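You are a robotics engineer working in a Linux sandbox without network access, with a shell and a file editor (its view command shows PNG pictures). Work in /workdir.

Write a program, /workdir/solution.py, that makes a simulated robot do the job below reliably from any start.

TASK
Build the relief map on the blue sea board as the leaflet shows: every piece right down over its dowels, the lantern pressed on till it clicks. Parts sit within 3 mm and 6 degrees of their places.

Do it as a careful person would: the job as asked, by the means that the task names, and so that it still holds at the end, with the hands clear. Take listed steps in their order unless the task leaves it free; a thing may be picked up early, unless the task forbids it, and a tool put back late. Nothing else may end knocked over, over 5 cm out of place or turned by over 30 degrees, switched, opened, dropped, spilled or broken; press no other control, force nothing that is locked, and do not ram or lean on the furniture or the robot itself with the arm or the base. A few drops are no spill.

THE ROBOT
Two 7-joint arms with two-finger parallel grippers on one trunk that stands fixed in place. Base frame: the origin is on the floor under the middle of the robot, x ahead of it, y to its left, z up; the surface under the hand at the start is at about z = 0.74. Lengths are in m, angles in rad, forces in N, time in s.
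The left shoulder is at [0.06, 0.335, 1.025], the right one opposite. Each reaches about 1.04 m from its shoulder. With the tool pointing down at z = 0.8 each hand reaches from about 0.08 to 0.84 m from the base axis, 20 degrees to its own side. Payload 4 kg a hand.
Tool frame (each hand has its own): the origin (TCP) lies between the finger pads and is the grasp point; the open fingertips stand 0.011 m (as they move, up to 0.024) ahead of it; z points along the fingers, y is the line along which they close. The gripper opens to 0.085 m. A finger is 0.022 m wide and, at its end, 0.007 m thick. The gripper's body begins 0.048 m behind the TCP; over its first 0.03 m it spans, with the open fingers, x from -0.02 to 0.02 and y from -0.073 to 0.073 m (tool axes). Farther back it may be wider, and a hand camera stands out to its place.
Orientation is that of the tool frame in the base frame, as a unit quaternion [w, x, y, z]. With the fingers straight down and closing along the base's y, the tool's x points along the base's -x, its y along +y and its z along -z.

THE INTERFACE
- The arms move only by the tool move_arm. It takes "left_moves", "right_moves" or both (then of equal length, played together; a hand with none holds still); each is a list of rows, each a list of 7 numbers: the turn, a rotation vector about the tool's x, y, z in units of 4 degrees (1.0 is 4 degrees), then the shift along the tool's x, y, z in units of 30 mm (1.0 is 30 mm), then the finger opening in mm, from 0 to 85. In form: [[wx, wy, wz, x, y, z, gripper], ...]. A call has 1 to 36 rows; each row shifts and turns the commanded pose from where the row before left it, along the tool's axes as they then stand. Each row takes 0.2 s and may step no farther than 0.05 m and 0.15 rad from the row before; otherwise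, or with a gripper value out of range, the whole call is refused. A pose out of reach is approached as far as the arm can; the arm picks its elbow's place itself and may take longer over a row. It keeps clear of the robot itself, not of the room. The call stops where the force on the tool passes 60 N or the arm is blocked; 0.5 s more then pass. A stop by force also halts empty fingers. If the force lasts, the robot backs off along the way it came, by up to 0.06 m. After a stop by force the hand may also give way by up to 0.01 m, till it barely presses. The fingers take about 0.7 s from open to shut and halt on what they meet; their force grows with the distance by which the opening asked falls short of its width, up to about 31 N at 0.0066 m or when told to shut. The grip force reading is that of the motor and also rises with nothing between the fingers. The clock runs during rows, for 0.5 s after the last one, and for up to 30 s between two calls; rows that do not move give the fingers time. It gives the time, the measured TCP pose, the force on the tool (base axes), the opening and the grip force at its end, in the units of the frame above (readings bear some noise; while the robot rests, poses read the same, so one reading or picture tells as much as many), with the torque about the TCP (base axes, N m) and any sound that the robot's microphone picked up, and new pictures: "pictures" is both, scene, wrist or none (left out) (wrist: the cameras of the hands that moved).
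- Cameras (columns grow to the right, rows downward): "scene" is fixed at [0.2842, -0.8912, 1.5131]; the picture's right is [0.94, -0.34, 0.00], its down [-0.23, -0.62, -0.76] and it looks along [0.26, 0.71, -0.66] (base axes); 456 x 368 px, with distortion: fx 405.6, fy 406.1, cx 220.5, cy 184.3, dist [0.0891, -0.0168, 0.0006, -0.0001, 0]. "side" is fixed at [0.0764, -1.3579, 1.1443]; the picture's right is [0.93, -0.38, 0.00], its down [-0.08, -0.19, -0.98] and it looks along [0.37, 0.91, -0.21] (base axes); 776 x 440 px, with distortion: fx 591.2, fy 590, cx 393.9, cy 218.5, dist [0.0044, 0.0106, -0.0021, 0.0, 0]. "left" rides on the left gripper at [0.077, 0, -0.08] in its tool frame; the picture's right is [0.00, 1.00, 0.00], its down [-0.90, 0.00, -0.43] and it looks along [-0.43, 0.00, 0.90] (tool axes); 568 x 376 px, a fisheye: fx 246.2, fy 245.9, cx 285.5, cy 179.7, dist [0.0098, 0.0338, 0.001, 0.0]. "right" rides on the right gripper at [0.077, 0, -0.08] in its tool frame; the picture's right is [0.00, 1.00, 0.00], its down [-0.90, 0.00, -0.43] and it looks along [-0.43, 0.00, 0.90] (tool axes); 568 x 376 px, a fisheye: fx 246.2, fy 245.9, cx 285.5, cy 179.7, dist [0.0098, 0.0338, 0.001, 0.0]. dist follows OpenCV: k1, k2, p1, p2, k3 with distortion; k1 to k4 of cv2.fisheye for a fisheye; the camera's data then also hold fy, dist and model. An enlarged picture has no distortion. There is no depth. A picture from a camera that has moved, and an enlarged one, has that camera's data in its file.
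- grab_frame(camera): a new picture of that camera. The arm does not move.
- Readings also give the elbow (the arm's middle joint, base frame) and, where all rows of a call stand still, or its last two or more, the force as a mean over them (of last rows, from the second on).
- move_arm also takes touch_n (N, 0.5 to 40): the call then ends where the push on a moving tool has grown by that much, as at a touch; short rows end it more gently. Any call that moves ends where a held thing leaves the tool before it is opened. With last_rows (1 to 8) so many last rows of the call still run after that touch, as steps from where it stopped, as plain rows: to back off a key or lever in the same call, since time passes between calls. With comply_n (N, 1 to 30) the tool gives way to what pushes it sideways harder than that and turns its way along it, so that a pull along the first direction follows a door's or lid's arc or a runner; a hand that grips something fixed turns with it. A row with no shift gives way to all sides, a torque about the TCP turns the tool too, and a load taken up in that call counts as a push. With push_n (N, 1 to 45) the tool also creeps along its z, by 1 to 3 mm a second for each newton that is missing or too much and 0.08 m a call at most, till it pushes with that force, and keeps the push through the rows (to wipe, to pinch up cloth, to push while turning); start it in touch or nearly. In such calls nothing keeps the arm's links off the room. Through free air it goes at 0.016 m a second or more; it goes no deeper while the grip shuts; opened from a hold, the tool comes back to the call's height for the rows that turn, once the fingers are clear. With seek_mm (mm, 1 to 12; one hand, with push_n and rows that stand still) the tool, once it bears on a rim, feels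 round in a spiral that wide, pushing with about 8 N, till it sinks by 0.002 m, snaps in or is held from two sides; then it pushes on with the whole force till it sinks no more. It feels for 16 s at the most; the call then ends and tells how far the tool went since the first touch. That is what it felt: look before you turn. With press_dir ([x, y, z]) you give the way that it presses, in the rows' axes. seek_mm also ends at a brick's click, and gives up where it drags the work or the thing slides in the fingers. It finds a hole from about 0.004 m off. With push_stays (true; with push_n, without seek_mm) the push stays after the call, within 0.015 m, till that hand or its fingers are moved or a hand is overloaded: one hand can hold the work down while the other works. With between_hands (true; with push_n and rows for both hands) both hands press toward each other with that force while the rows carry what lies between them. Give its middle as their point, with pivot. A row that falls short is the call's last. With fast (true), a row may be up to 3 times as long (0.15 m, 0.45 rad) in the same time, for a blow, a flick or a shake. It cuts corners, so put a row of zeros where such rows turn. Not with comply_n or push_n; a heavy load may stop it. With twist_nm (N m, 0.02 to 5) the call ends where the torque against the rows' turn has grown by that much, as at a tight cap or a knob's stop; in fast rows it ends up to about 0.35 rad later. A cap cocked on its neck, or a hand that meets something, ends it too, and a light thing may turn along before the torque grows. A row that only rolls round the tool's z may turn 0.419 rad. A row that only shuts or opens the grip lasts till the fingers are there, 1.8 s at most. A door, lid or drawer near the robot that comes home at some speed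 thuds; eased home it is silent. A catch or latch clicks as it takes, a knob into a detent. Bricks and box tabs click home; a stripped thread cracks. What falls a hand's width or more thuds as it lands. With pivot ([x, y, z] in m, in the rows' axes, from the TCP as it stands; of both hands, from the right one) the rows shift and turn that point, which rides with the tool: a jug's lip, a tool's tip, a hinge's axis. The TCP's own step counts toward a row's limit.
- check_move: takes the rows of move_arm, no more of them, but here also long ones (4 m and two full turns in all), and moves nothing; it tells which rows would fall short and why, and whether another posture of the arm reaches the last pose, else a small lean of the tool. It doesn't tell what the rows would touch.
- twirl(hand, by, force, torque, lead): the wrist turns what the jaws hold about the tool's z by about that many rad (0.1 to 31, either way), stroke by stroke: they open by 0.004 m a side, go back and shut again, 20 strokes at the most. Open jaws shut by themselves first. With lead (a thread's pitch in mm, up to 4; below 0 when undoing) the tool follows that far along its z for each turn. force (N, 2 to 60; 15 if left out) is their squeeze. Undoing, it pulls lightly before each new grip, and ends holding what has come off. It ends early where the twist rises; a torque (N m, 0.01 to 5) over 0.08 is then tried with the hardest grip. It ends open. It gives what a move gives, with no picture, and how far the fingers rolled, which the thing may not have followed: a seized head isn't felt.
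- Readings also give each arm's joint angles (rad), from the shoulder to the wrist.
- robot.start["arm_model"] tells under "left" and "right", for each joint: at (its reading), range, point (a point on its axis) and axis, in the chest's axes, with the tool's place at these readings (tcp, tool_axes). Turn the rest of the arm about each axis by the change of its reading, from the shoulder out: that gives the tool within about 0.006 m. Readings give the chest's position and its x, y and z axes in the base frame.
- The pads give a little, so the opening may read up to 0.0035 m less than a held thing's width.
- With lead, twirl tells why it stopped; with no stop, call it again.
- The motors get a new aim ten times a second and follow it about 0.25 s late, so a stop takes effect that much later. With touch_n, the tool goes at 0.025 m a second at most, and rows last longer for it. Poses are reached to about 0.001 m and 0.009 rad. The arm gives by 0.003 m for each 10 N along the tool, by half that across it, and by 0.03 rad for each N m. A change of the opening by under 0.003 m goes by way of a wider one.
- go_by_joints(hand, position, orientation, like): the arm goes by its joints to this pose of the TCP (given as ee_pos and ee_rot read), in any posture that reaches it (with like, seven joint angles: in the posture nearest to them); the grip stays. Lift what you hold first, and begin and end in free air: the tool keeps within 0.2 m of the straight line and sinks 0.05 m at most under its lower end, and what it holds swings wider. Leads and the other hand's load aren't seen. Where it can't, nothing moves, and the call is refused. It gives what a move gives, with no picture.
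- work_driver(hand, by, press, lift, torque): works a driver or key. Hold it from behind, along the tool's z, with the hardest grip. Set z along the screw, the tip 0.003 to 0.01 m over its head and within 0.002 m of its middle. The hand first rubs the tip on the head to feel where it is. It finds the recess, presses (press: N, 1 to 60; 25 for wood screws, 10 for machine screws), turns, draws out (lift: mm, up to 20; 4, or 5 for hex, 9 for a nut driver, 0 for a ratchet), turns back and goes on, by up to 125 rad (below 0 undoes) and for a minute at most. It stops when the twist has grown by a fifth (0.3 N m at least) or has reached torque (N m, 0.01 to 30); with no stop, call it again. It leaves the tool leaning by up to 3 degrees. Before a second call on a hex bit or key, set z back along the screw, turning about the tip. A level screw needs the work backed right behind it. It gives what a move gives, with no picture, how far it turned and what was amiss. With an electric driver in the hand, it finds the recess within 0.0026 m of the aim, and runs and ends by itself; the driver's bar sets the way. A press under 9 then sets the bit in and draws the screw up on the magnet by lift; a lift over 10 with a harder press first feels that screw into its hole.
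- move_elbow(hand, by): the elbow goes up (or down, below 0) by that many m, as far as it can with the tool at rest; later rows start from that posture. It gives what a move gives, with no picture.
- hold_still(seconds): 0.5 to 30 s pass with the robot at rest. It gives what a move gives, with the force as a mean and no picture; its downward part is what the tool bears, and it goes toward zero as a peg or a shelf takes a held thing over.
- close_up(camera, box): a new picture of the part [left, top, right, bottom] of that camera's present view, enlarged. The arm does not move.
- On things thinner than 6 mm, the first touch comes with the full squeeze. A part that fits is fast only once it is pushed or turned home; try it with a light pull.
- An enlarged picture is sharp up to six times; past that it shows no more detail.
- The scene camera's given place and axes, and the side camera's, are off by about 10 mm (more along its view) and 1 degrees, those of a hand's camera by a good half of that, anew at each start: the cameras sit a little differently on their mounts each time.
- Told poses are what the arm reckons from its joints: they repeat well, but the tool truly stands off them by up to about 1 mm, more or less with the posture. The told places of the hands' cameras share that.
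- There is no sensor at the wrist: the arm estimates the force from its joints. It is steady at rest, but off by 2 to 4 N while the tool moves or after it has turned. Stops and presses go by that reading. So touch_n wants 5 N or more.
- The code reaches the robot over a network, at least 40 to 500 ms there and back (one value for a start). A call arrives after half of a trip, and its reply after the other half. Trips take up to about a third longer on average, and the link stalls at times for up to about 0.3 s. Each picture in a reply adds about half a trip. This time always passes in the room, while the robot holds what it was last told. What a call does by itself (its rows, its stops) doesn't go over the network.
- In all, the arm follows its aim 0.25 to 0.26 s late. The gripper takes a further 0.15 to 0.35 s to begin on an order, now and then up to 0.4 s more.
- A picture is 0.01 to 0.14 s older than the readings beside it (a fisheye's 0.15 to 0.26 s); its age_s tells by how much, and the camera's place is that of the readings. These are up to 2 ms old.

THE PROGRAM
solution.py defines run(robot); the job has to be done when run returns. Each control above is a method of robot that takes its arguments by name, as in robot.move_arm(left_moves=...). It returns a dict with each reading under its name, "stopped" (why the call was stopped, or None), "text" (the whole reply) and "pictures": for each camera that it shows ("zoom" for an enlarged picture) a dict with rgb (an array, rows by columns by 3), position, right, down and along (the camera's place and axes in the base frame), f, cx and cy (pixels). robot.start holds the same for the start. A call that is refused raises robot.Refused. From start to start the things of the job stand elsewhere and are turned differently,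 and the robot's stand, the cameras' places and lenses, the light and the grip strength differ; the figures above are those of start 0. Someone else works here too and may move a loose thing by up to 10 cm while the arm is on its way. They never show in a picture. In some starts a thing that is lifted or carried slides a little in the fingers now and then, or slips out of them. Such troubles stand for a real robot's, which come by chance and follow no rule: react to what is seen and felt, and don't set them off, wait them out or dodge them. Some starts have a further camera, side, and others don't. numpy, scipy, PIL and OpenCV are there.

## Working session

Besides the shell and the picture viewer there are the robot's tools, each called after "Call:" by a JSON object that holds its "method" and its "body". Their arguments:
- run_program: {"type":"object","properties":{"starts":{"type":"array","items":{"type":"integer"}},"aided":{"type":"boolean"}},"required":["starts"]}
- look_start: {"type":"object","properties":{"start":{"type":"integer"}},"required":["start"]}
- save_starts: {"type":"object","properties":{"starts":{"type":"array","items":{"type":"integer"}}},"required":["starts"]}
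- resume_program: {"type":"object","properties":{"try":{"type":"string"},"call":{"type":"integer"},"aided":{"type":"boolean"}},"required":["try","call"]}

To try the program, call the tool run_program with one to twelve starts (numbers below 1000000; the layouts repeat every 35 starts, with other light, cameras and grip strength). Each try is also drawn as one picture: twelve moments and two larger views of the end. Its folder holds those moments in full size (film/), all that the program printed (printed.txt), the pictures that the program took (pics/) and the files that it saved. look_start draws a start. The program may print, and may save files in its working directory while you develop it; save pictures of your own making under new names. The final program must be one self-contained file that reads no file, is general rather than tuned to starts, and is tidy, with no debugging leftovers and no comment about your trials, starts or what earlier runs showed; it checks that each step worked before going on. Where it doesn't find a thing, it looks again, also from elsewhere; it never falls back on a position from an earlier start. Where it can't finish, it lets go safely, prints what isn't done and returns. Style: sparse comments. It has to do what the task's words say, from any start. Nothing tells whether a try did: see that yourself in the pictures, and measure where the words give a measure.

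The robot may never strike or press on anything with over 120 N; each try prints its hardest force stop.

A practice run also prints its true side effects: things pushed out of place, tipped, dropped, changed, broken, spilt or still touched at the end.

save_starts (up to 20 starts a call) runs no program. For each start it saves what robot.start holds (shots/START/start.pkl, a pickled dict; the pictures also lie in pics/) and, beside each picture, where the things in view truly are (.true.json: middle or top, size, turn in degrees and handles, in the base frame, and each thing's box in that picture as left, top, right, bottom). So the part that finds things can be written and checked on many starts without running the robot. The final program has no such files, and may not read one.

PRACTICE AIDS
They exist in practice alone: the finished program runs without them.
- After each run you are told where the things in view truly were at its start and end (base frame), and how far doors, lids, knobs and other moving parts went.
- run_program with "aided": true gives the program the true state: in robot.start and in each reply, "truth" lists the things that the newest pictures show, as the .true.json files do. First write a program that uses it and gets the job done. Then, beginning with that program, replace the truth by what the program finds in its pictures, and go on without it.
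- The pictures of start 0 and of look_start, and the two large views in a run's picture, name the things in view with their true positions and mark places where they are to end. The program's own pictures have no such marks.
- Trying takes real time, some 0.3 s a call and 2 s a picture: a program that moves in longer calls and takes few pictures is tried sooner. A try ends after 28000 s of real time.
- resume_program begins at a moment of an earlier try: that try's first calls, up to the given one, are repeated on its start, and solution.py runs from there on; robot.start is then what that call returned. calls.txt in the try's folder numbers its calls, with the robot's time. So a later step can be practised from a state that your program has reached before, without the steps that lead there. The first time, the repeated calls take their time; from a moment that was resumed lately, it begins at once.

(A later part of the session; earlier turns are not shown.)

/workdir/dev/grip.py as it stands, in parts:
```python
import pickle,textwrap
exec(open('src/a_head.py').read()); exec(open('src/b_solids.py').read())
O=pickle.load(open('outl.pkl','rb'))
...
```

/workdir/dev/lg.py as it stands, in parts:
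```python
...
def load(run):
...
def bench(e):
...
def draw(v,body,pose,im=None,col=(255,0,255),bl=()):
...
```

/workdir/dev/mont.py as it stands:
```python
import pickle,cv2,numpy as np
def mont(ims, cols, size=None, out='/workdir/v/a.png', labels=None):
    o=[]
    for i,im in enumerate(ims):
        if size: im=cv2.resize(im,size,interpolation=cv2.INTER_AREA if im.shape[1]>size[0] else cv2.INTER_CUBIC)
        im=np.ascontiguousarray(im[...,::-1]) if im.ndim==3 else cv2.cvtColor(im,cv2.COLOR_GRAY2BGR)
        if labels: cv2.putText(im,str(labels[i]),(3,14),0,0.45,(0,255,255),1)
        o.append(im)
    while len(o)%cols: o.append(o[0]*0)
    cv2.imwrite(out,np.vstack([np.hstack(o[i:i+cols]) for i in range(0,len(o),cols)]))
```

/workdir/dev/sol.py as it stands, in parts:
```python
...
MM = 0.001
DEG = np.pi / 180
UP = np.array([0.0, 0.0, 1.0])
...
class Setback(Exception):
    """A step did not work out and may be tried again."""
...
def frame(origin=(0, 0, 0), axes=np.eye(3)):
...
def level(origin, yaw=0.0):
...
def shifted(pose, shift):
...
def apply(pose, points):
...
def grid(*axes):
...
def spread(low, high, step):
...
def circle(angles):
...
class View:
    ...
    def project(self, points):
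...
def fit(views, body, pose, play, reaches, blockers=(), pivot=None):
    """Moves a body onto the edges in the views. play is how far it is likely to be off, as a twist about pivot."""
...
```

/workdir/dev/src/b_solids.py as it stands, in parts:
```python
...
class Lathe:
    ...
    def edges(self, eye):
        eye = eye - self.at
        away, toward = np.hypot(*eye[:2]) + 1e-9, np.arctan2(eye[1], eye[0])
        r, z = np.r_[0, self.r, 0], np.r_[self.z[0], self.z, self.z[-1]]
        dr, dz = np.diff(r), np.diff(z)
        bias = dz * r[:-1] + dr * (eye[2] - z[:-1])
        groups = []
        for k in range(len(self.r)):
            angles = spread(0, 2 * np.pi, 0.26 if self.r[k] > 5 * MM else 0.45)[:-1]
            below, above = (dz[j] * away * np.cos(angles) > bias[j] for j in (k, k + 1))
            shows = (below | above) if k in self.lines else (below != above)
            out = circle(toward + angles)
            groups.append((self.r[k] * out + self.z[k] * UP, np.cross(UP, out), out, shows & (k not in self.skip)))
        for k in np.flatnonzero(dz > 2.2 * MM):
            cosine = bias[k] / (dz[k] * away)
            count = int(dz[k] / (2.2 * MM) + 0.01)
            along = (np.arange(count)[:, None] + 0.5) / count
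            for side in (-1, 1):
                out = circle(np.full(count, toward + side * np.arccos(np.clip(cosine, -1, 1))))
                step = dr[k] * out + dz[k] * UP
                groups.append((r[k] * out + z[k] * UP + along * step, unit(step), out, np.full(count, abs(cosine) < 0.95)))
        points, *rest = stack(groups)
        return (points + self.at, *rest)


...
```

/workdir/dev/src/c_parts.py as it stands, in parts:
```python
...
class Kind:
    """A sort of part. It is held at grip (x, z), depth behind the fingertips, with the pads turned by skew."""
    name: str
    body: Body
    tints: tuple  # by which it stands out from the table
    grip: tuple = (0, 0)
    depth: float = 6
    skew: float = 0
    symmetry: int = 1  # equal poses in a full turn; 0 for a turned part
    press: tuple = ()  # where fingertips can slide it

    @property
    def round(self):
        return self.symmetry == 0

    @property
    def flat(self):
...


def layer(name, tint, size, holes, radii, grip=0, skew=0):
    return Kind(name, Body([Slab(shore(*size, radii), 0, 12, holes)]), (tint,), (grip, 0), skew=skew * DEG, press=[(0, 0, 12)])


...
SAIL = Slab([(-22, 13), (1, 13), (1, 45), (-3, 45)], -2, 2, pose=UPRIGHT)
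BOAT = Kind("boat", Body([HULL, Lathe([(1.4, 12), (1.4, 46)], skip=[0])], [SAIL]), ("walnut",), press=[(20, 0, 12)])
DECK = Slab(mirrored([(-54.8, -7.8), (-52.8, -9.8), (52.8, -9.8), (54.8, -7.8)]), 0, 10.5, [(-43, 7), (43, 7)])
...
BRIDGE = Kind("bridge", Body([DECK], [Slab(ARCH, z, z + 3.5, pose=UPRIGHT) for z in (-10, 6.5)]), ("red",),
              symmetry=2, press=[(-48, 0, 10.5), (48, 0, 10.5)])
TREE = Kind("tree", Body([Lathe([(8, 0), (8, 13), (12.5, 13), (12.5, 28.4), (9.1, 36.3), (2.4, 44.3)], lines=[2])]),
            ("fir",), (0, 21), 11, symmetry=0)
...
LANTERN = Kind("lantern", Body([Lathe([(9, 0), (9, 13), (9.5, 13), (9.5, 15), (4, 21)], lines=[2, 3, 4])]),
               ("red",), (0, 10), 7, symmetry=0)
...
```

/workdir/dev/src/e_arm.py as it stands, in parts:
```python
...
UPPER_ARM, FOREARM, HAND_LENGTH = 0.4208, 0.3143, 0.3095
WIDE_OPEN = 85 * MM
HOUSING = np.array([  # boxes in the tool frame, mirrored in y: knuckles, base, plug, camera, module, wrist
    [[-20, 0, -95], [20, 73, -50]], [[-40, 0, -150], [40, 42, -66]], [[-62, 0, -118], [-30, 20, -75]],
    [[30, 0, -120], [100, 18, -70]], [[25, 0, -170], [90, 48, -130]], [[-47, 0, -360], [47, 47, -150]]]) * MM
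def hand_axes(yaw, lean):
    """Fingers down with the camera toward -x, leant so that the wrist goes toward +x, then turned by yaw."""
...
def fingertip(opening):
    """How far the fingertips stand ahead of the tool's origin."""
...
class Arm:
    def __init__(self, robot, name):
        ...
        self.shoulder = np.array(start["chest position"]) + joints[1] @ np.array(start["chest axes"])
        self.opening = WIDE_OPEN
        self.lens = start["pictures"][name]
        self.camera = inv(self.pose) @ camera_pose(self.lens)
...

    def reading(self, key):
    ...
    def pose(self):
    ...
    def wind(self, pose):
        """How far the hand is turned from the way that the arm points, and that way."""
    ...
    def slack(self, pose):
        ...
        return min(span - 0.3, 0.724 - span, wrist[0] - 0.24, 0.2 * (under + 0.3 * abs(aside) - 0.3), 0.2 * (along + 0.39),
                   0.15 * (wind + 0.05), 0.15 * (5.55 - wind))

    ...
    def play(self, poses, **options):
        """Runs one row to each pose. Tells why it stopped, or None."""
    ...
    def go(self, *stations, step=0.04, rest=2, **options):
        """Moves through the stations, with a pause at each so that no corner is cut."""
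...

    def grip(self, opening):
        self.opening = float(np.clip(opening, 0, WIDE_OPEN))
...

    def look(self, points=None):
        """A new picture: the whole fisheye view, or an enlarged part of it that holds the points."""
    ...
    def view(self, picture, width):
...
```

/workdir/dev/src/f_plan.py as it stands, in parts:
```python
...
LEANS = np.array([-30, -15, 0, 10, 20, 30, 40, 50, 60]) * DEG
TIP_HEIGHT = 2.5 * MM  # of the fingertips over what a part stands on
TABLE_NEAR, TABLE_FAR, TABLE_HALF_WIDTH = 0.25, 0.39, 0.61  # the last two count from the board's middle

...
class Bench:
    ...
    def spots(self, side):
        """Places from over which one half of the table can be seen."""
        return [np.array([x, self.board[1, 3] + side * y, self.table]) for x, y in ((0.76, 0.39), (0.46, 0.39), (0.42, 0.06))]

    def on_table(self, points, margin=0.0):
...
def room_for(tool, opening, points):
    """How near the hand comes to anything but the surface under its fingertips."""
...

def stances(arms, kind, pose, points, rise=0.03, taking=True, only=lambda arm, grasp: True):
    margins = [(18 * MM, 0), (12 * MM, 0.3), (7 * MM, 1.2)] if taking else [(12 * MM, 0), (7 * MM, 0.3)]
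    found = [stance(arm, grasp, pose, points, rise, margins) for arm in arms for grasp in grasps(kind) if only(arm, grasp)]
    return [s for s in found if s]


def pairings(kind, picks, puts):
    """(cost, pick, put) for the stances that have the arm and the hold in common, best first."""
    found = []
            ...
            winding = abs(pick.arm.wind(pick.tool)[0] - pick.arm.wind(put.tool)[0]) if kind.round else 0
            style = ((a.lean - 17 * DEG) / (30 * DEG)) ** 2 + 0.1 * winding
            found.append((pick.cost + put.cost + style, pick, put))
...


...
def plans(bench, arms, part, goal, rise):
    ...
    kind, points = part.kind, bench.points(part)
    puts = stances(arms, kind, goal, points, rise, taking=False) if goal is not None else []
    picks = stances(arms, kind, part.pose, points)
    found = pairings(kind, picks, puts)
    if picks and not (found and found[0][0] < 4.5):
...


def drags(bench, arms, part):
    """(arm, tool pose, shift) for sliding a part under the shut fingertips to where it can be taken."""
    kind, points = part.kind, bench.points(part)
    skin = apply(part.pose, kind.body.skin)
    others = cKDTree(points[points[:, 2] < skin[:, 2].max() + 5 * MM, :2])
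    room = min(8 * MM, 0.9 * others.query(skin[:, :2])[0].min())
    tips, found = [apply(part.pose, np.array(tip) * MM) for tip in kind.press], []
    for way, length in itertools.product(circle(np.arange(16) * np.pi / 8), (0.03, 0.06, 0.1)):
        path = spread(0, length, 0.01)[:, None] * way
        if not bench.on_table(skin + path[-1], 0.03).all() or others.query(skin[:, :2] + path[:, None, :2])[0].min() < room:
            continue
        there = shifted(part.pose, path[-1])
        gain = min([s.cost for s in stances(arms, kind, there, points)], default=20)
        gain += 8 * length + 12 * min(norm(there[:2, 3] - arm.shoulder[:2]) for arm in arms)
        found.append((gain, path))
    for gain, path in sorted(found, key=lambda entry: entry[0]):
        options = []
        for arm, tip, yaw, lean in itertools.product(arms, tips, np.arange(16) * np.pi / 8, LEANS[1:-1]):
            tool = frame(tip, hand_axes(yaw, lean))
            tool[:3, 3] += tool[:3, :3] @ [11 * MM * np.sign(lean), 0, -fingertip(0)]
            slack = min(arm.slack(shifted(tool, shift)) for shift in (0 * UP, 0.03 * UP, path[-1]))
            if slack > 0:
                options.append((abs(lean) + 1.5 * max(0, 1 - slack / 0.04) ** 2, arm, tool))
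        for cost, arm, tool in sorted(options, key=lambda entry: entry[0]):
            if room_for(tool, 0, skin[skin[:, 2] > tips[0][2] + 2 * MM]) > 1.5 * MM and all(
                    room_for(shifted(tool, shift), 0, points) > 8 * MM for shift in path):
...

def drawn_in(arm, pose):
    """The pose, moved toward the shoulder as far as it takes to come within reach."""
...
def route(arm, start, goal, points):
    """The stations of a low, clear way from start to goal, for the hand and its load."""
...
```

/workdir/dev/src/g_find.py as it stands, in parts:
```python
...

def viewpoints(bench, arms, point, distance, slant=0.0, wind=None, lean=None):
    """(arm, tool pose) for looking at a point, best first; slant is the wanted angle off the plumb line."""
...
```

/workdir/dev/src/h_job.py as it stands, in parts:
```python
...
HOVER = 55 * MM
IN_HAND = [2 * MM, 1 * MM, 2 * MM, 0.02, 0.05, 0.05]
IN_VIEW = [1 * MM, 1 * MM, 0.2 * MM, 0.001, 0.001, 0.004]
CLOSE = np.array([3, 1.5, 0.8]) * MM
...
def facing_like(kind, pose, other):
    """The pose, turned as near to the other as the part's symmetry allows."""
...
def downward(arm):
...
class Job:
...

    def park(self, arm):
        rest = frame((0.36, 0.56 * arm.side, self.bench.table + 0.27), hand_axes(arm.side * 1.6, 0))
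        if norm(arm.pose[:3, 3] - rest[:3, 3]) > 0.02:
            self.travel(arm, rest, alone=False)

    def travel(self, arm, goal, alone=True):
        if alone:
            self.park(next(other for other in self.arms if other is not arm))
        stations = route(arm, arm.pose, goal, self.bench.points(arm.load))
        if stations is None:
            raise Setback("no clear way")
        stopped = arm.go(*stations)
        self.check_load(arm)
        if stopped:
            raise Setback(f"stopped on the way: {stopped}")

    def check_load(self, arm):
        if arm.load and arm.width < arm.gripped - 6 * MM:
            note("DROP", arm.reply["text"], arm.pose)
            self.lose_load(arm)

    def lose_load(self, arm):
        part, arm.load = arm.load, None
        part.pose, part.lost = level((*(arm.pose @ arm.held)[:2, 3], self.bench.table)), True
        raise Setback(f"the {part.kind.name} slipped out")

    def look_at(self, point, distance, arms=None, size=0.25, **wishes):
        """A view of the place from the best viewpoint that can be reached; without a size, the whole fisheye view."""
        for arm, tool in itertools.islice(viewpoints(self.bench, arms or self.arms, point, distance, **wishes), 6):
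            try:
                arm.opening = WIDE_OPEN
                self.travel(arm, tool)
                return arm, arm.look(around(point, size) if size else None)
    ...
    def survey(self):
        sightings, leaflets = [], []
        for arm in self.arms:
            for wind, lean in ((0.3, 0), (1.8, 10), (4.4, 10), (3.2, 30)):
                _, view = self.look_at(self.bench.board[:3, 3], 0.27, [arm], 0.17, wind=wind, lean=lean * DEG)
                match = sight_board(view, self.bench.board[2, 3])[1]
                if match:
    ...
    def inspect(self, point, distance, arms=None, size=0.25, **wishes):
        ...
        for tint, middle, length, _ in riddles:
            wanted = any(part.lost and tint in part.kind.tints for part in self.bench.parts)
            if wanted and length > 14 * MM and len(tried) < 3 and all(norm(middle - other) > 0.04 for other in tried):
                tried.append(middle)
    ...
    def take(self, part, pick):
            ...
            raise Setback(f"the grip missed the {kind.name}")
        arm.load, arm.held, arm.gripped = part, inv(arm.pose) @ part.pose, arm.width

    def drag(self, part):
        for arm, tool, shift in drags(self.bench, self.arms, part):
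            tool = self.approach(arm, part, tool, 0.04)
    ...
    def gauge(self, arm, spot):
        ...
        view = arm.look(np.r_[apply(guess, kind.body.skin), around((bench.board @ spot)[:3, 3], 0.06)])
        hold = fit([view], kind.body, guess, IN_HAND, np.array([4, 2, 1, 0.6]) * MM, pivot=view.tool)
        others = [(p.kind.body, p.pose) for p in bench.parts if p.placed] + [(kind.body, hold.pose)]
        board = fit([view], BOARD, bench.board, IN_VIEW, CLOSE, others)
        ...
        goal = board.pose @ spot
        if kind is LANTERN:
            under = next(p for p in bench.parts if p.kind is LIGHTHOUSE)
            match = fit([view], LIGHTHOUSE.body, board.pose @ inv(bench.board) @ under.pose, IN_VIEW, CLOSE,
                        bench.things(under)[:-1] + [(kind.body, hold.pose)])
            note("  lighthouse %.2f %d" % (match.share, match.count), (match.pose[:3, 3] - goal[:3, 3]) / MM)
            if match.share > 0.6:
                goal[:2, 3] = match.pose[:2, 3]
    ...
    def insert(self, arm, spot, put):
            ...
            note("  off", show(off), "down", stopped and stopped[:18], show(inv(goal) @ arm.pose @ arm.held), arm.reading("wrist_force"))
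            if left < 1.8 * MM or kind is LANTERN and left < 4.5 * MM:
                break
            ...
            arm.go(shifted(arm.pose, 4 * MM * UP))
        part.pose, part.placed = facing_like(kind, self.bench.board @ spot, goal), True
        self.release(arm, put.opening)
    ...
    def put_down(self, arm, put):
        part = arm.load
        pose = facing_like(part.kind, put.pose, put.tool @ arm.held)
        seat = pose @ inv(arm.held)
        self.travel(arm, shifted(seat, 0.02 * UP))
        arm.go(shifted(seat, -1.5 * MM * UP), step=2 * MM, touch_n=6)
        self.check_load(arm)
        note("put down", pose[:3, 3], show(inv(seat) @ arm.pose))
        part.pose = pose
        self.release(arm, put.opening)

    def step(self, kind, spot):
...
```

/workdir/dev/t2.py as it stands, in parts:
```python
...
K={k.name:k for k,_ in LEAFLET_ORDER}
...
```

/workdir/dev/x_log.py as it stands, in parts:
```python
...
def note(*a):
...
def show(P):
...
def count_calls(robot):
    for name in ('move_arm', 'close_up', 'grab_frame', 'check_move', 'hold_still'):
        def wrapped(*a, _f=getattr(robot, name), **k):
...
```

View /workdir/v/a.png

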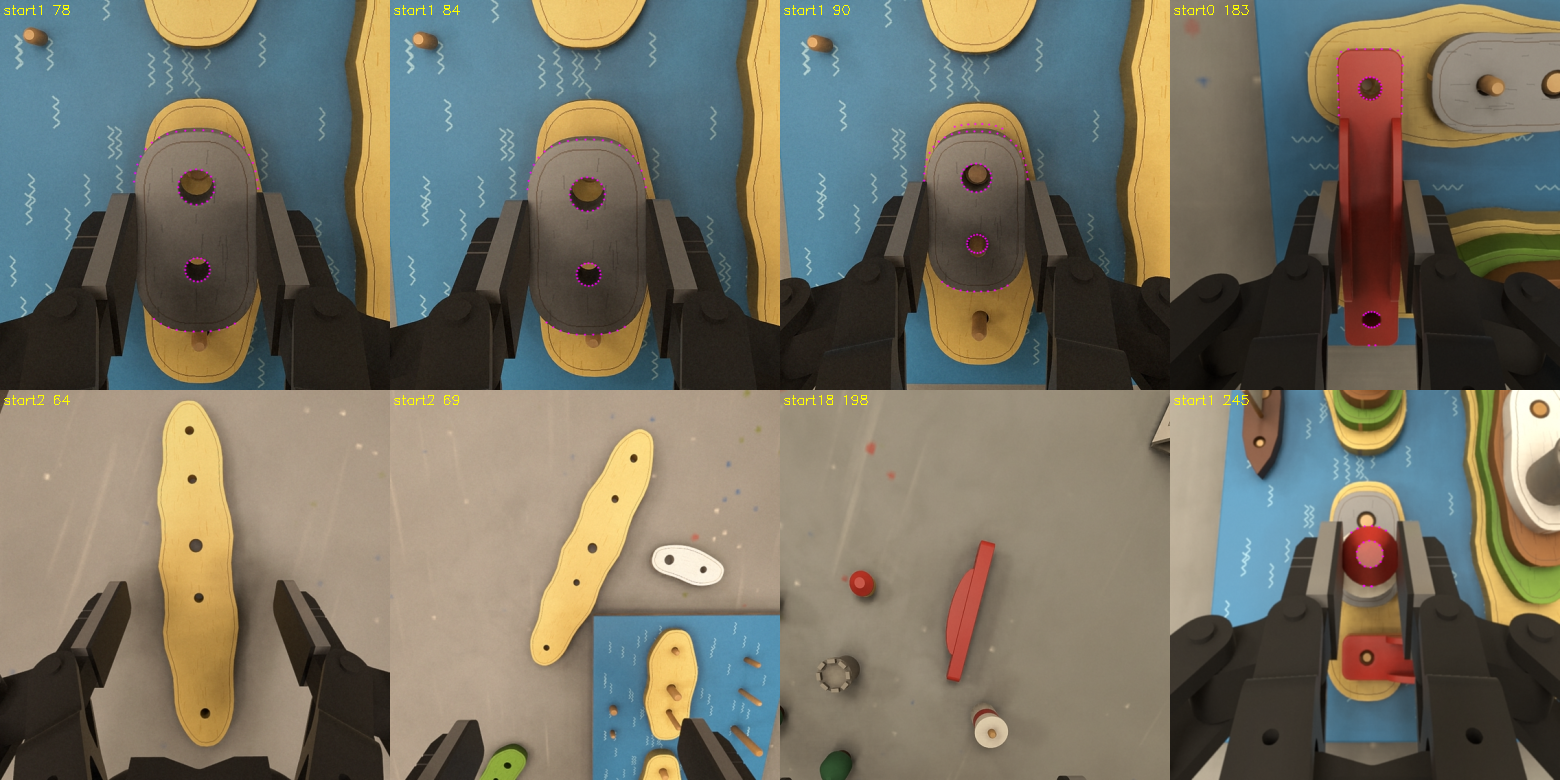

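```bash
cd /workdir/dev; python - <<'E'
def sub(p,*pairs):
    s=open(p).read()
    for a,b in pairs:
        assert a in s,(p,a)
        s=s.replace(a,b)
    open(p,'w').write(s)
sub('src/c_parts.py',("    press: tuple = ()  # where fingertips can slide it\n",""),(", press=[(0, 0, 12)])",")"),(", press=[(20, 0, 12)])",")"),
 (''',
              symmetry=2, press=[(-48, 0, 10.5), (48, 0, 10.5)])''',", symmetry=2)"))
sub('src/e_arm.py',("0.15 * (wind + 0.05), 0.15 * (5.55 - wind))","0.15 * (wind - 0.1), 0.15 * (5.6 - wind))"),
 ('''    def grip(self''','''    def unwind(self):
        """Goes to the resting place by the joints, in the usual posture."""
        self.reply = self.robot.go_by_joints(
            hand=self.name, position=self.rest[:3, 3].tolist(), like=REST_JOINTS,
            orientation=np.roll(Rotation.from_matrix(self.rest[:3, :3]).as_quat(), 1).tolist())

    def grip(self'''),
 ("        self.opening = WIDE_OPEN\n","        self.rest = frame((0.4, 0.61 * self.side, 1.02), hand_axes(2.0 * self.side, 0))\n        self.opening = WIDE_OPEN\n"),
 ("WIDE_OPEN = 85 * MM\n","WIDE_OPEN = 85 * MM\nREST_JOINTS = [-0.7, 0.35, 0.0, 1.6, 0.0, 1.2, 1.8]\n"))
s=open('src/f_plan.py').read()
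old=s[s.index("def drags("):s.index("def drawn_in")]
sub('src/f_plan.py',(old,'''def drags(bench, arms, part):
    """(arm, tool pose, shift) for sliding a layer under the shut fingertips to where it can be taken."""
    kind, points = part.kind, bench.points(part)
    skin, found = apply(part.pose, kind.body.skin), []
    paths = [spread(0, length, 0.01)[:, None] * way for way in circle(np.arange(16) * np.pi / 8) for length in (0.03, 0.06, 0.1)]
    for path in paths:
        if bench.on_table(skin + path[-1], 0.03).all() and sweeps_clear(skin + path[:, None], points):
            there = shifted(part.pose, path[-1])
            cost = min([s.cost for s in stances(arms, kind, there, points)], default=20) + 8 * norm(path[-1])
            found.append((cost + 12 * min(norm(there[:2, 3] - arm.shoulder[:2]) for arm in arms), path))
    for _, path in sorted(found, key=lambda entry: entry[0]):
        options = []
        for arm, yaw, lean in itertools.product(arms, np.arange(32) * np.pi / 16, LEANS[1:]):
            tool = frame(apply(part.pose, kind.body.high * UP), hand_axes(yaw, lean))
            tool = tool @ frame((11 * MM * np.sign(lean), 0, -fingertip(0)))
            slack = min(arm.slack(shifted(tool, shift)) for shift in (0 * UP, 0.03 * UP, path[-1]))
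            if slack > 0:
                options.append((abs(lean) + 1.5 * max(0, 1 - slack / 0.04) ** 2, arm, tool))
        for _, arm, tool in sorted(options, key=lambda entry: entry[0]):
            if all(room_for(shifted(tool, shift), 0, points) > 6 * MM for shift in path):
                yield arm, tool, path[-1]
                break


'''),
('''def stances(arms, kind, pose, points, rise=0.03, taking=True, only=lambda arm, grasp: True):
    margins = [(18 * MM, 0), (12 * MM, 0.3), (7 * MM, 1.2)] if taking else [(12 * MM, 0), (7 * MM, 0.3)]
''','''def stances(arms, kind, pose, points, rise=0.03, margins=TAKING, only=lambda arm, grasp: True):
'''),
("rise, taking=False)","rise, LEAVING)"),
("    picks = stances(arms, kind, part.pose, points)\n","    picks = pickings(arms, part, points)\n"),
("TABLE_NEAR, TABLE_FAR,","TAKING = [(18 * MM, 0), (12 * MM, 0.3), (7 * MM, 1.2)]  # openings beyond the part's width, and their costs\nLEAVING = [(12 * MM, 0), (7 * MM, 0.3)]\nTABLE_NEAR, TABLE_FAR,"),
('''def pairings(''','''def sweeps_clear(skins, points):
    """Whether a part that slides through these places keeps its distance from the points."""
    distances = cKDTree(points[points[:, 2] < skins[..., 2].max() + 5 * MM, :2]).query(skins[..., :2])[0]
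    return distances.min() >= min(8 * MM, 0.9 * distances[0].min())


def pickings(arms, part, points):
    """The stances for taking a part. A narrow one may be taken askew: the closing fingers turn it square."""
    kind = part.kind
    picks = stances(arms, kind, part.pose, points)
    for turn in np.array([-45, -32, -20, 20, 32, 45]) * DEG if kind in (BOAT, BRIDGE) else ():
        poses = [part.pose @ level((0, 0, 0), share * turn) for share in np.linspace(0, 1, 6)]
        if sweeps_clear(np.array([apply(pose, kind.body.skin) for pose in poses]), points):
            wider = 22 * MM * (abs(np.tan(turn)) + 1 / np.cos(turn) - 1)
            picks += stances(arms, kind, poses[-1], points, margins=[(a + wider, b + 2 + 3 * abs(turn)) for a, b in TAKING])
    return picks


def pairings('''))
s=open('src/h_job.py').read()
sub('src/h_job.py',
(s[s.index("    def park("):s.index("    def check_load")],'''    def park(self, arm):
        if norm(arm.pose[:3, 3] - arm.rest[:3, 3]) > 0.02:
            self.travel(arm, arm.rest, alone=False)

    def travel(self, arm, goal, alone=True):
        if alone:
            self.park(next(other for other in self.arms if other is not arm))
        for again in (True, False):
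            stations = route(arm, arm.pose, goal, self.bench.points(arm.load))
            if stations is None:
                raise Setback("no clear way")
            stopped = arm.go(*stations)
            self.check_load(arm)
            if not stopped:
                return
            note("SETBACK", "travel", stopped[:40], show(inv(goal) @ arm.pose), arm.reading("joint angles"), goal[:3, 3], goal[:3, 2], arm.wind(goal)[0])
            if stopped == "fell short" and again:
                self.untangle(arm)
            else:
                raise Setback(f"stopped on the way: {stopped}")

    def untangle(self, arm):
        """Draws the hand up and back, then takes the arm to rest in its usual posture."""
        high = shifted(arm.pose, max(1.0 - arm.pose[2, 3], 0) * UP)
        arm.go(shifted(arm.pose, 0.04 * UP), drawn_in(arm, shifted(high, (min(0.55 - high[0, 3], 0), 0, 0))))
        try:
            arm.unwind()
        except self.robot.Refused as refusal:
            note("SETBACK", "unwind", refusal)
        self.check_load(arm)

'''),
("        sightings, leaflets = [], []\n","        sightings, leaflets = [], []\n        for arm in self.arms:\n            arm.unwind()\n            note('unwound', arm.reading('joint angles'), arm.reply['t'])\n"),
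("((0.3, 0), (1.8, 10), (4.4, 10), (3.2, 30))","((0.6, 0), (2.0, 10), (4.6, 10), (3.2, 30))"),
("            wanted = any(part.lost and tint in part.kind.tints for part in self.bench.parts)\n",
 "            wanted = any(p.lost and tint in p.kind.tints and length < 2.5 * p.kind.body.radius + 0.02 for p in self.bench.parts)\n"),
("        arm.load, arm.held, arm.gripped = part, inv(arm.pose) @ part.pose, arm.width\n","        arm.load, arm.held, arm.gripped = part, inv(arm.pose) @ tool @ inv(pick.grasp.tool), arm.width\n"),
("        for arm, tool, shift in drags(self.bench, self.arms, part):","        for arm, tool, shift in drags(self.bench, self.arms, part) if part.kind.flat else ():"),
('''        hold = fit([view], kind.body, guess, IN_HAND, np.array([4, 2, 1, 0.6]) * MM, pivot=view.tool)
''','''        hold = sight_load(view, kind, guess)
'''),
("if left < 1.8 * MM or kind is LANTERN and left < 4.5 * MM:","if left < 3 * MM or kind is LANTERN and left < 4.5 * MM:"),
(s[s.index('        if kind is LANTERN:\n            note(arm.reply'):s.index("        part.pose, part.placed = facing")],'''        if kind is LANTERN:
            clicked = "snap" in arm.reply["text"]
            if not clicked:
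                arm.play([arm.pose] * 10, push_n=20, press_dir=downward(arm))
                note("SETBACK", "second press", "snap" in arm.reply["text"])
'''),
('''        pose = facing_like(part.kind, put.pose, put.tool @ arm.held)
        seat = pose @ inv(arm.held)
        self.travel(arm, shifted(seat, 0.02 * UP))
        arm.go(shifted(seat, -1.5 * MM * UP), step=2 * MM, touch_n=6)
''','''        pose = facing_like(part.kind, put.pose, put.tool @ arm.held)
        self.travel(arm, shifted(pose, 0.02 * UP) @ inv(arm.held))
        guess = arm.pose @ arm.held
        hold = sight_load(arm.look(apply(guess, part.kind.body.skin)), part.kind, guess)
        note("  hold %.2f %d" % (hold.share, hold.count), show(inv(guess) @ hold.pose))
        arm.held = inv(arm.pose) @ hold.pose
        seat = facing_like(part.kind, pose, hold.pose) @ inv(arm.held)
        arm.go(shifted(seat, 0.015 * UP), shifted(seat, -1.5 * MM * UP), step=2 * MM, touch_n=6)
'''),
("IN_HAND = [2 * MM, 1 * MM, 2 * MM, 0.02, 0.05, 0.05]\n",""))
sub('src/g_find.py',('''def viewpoints(''','''def sight_load(view, kind, guess):
    """Where a held part is: near the guess if that suits the picture, or else as it has slid between the pads."""
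    firm = fit([view], kind.body, guess, [0.7 * MM, 0.7 * MM, 0.1 * MM, 7e-4, 7e-4, 0.01], np.array([1.5, 1, 0.6]) * MM)
    if firm.share > 0.93:
        return firm
    matches = []
    for x, z in grid(*[(-5 * MM, 0, 5 * MM)] * 2):
        start = shifted(guess, view.tool[:3, :3] @ [x, 0, z])
        rough = fit([view], kind.body, start, [4 * MM, MM, 4 * MM, 0.003, 0.1, 0.01], np.array([5, 3, 1.5]) * MM, pivot=view.tool)
        matches.append(fit([view], kind.body, rough.pose, [MM, MM, MM, 0.01, 0.03, 0.02], np.array([1, 0.6]) * MM, pivot=view.tool))
    slid = max(matches, key=lambda match: match.share * min(match.count / max(firm.count, 1), 1))
    return slid if slid.share > firm.share + 0.1 else firm


def viewpoints('''))
sub('src/f_plan.py',("(0.46, 0.39), (0.42, 0.06))","(0.46, 0.39), (0.44, 0.06))"))
E
python build.py x_log.py x1.py; cat > d2.py <<'E'
from lg import *
for run in sys.argv[1:]:
  L=load(run); last=None
  for e in L['views']:
    if e['load'] and e['load']!=last:
        v=view(e); k=K[e['load']]; g=v.tool@e['held']
        f=fit([v],k.body,g,[0.7*MM,0.7*MM,0.1*MM,7e-4,7e-4,0.01],np.array([1.5,1,.6])*MM); m=sight_load(v,k,g)
        if f.share<.9 or norm((inv(g)@f.pose)[:3,3])>.0015: print(run[4:],e['n'],k.name,'firm %.2f %d'%(f.share,f.count),show(inv(g)@f.pose),'' if m.share==f.share else 'SLID %.2f %d %s'%(m.share,m.count,show(inv(g)@m.pose)))
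    last=e['load']
E
python d2.py 012_start0 012_start1 012_start2 012_start18; python t2.py 17 19; python t2.py 24 25
```

```text
1484 lines
start0 126 long grass firm 0.90 164 (0.8 0.5 0.1 | 0.0 -0.1 -0.0) 
start0 218 tower firm 0.77 30 (0.4 0.1 0.0 | 0.0 0.0 -0.0) 
start0 270 lantern firm 0.79 43 (0.2 -0.0 0.0 | -0.0 -0.0 0.0) SLID 0.91 43 (0.2 -0.4 1.8 | 1.0 -0.7 -0.4)
start1 157 snow firm 0.74 81 (-0.4 -1.0 0.0 | -0.0 -0.0 -0.7) SLID 1.00 83 (0.9 -0.9 -1.1 | -0.4 -5.5 -1.6)
start1 192 tower firm 0.79 28 (0.3 -0.4 0.0 | -0.0 0.0 -0.0) 
start1 204 tree firm 0.92 12 (-0.4 -2.0 0.0 | 0.0 -0.0 0.0) 
start1 214 tree firm 0.67 12 (-0.6 -0.0 0.0 | -0.0 -0.0 0.0) SLID 0.77 13 (-0.6 -0.3 2.5 | 1.3 0.4 0.0)
start2 225 tower firm 0.75 28 (-0.4 -0.7 -0.0 | -0.0 0.0 -0.0) SLID 0.93 29 (-0.4 -0.7 -0.2 | -1.2 -1.1 0.7)
start2 246 tree firm 0.73 11 (0.5 -0.1 0.0 | -0.0 0.0 0.0) 
start18 141 long hill firm 0.46 105 (-0.4 -0.5 -0.1 | 0.0 -0.0 -0.7) SLID 1.00 108 (-3.0 -0.2 0.5 | 0.4 2.6 -2.1)
17 [0.61 0.02] 16 **snow None tre:S4 4s
18 [0.61 0.17] 16 sh:S5 **long hill l lean20 [-0.09 -0.04] ->0.1 bri:S9 4s
24 [0.67 0.12] 16 sb:S4 bri:5 3s
```

```bash
cd /workdir/dev; python - <<'E'
from lg import *
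ims=[];lab=[]
for run,ns in (('012_start1',(204,214,192,180,181,182,183)),('012_start0',(218,270)),('012_start2',(225,246))):
  L=load(run)
  for e in L['views']:
    if e['n'] in ns and e['load']:
        v=view(e); k=K[e['load']]; m=sight_load(v,k,v.tool@e['held']); im=draw(v,k.body,m.pose)
        u=v.project(apply(m.pose,k.body.middle)).astype(int); u=np.clip(u,130,438)
        ims.append(im[u[1]-130:u[1]+130,u[0]-130:u[0]+130]); lab.append(run[4:]+' %d lean %.0f'%(e['n'],np.arcsin(v.tool[2,0])/DEG))
mont(ims,4,(390,390),labels=lab)
E
```

```text
(no output)
```

View /workdir/v/a.png

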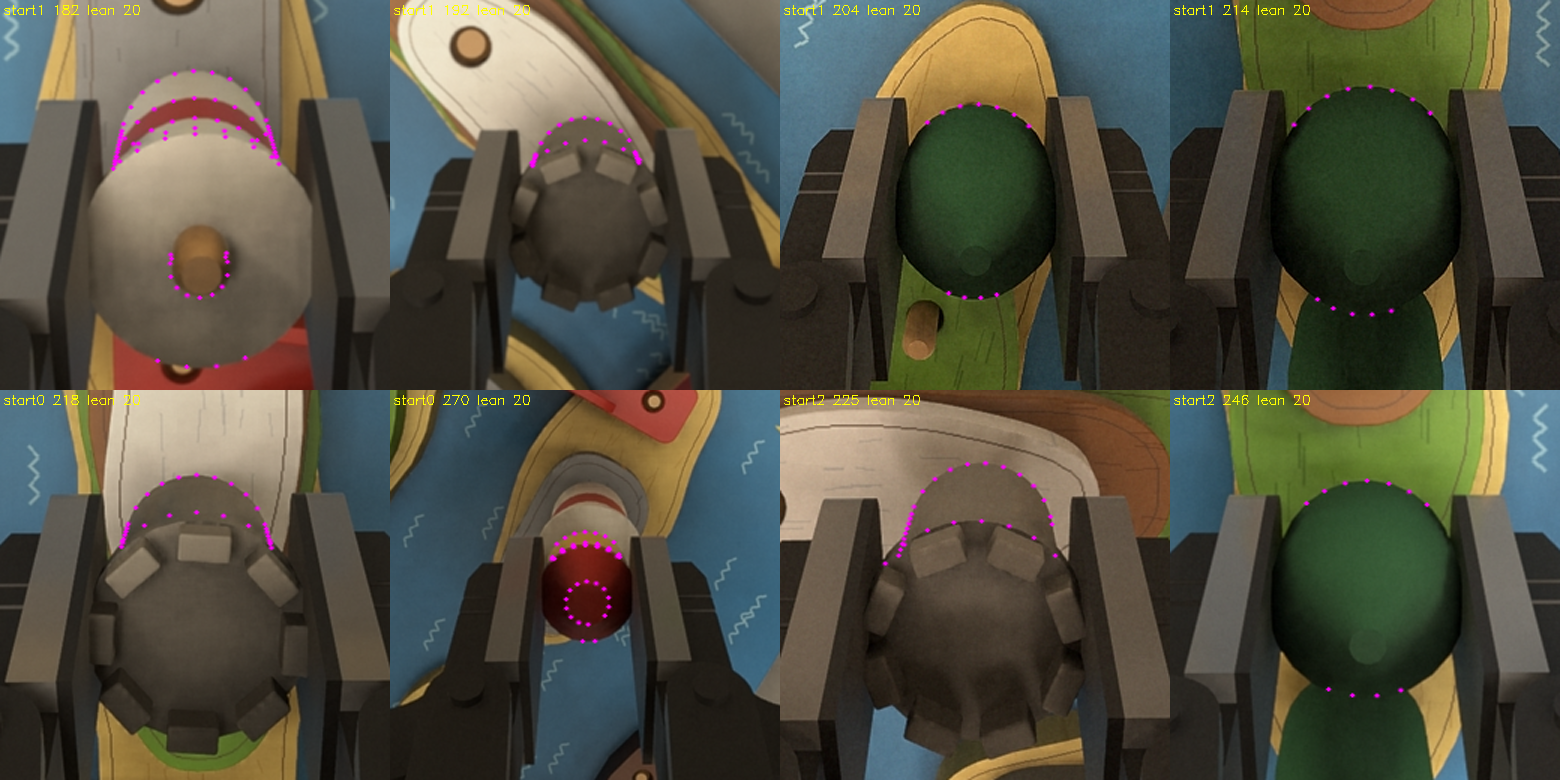

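```bash
cd /workdir/dev; cat > ed.py <<'E'
def sub(p,*pairs):
    p='/workdir/dev/'+p; s=open(p).read()
    for a,b in pairs:
        if isinstance(a,tuple): i=s.index(a[0]); a=s[i:s.index(a[1],i) if a[1] else None]
        assert s.count(a)==1,(p,s.count(a),a)
        s=s.replace(a,b)
    open(p,'w').write(s)
E
python - <<'E'
from ed import sub
sub('src/b_solids.py',("0.26 if self.r[k] > 5 * MM else 0.45)","np.clip(0.012 * norm(eye) / self.r[k], 0.1, 0.26) if self.r[k] > 5 * MM else 0.45)"))
sub('src/f_plan.py',("style = ((a.lean - 17 * DEG) / (30 * DEG)) ** 2","style = (a.lean / (24 * DEG)) ** 2 if kind.round else ((a.lean - 17 * DEG) / (30 * DEG)) ** 2\n            style += 0"),
 ("style += 0 + 0.1 * winding","style += 0.1 * winding"))
sub('src/g_find.py',("firm.share + 0.1 else","firm.share + (0.2 if kind.round else 0.1) else"))
sub('x_log.py',("'check_move', 'hold_still')","'go_by_joints', 'hold_still')"))
sub('src/h_job.py',('''            note("DROP", arm.reply["text"], arm.pose)''','''            note("SETBACK", "DROP", arm.load.kind.name, arm.pose[:3, 3], arm.reply["t"], "thud" in arm.reply["text"])'''))
E
python build.py x_log.py x1.py
```

```text
1485 lines
```

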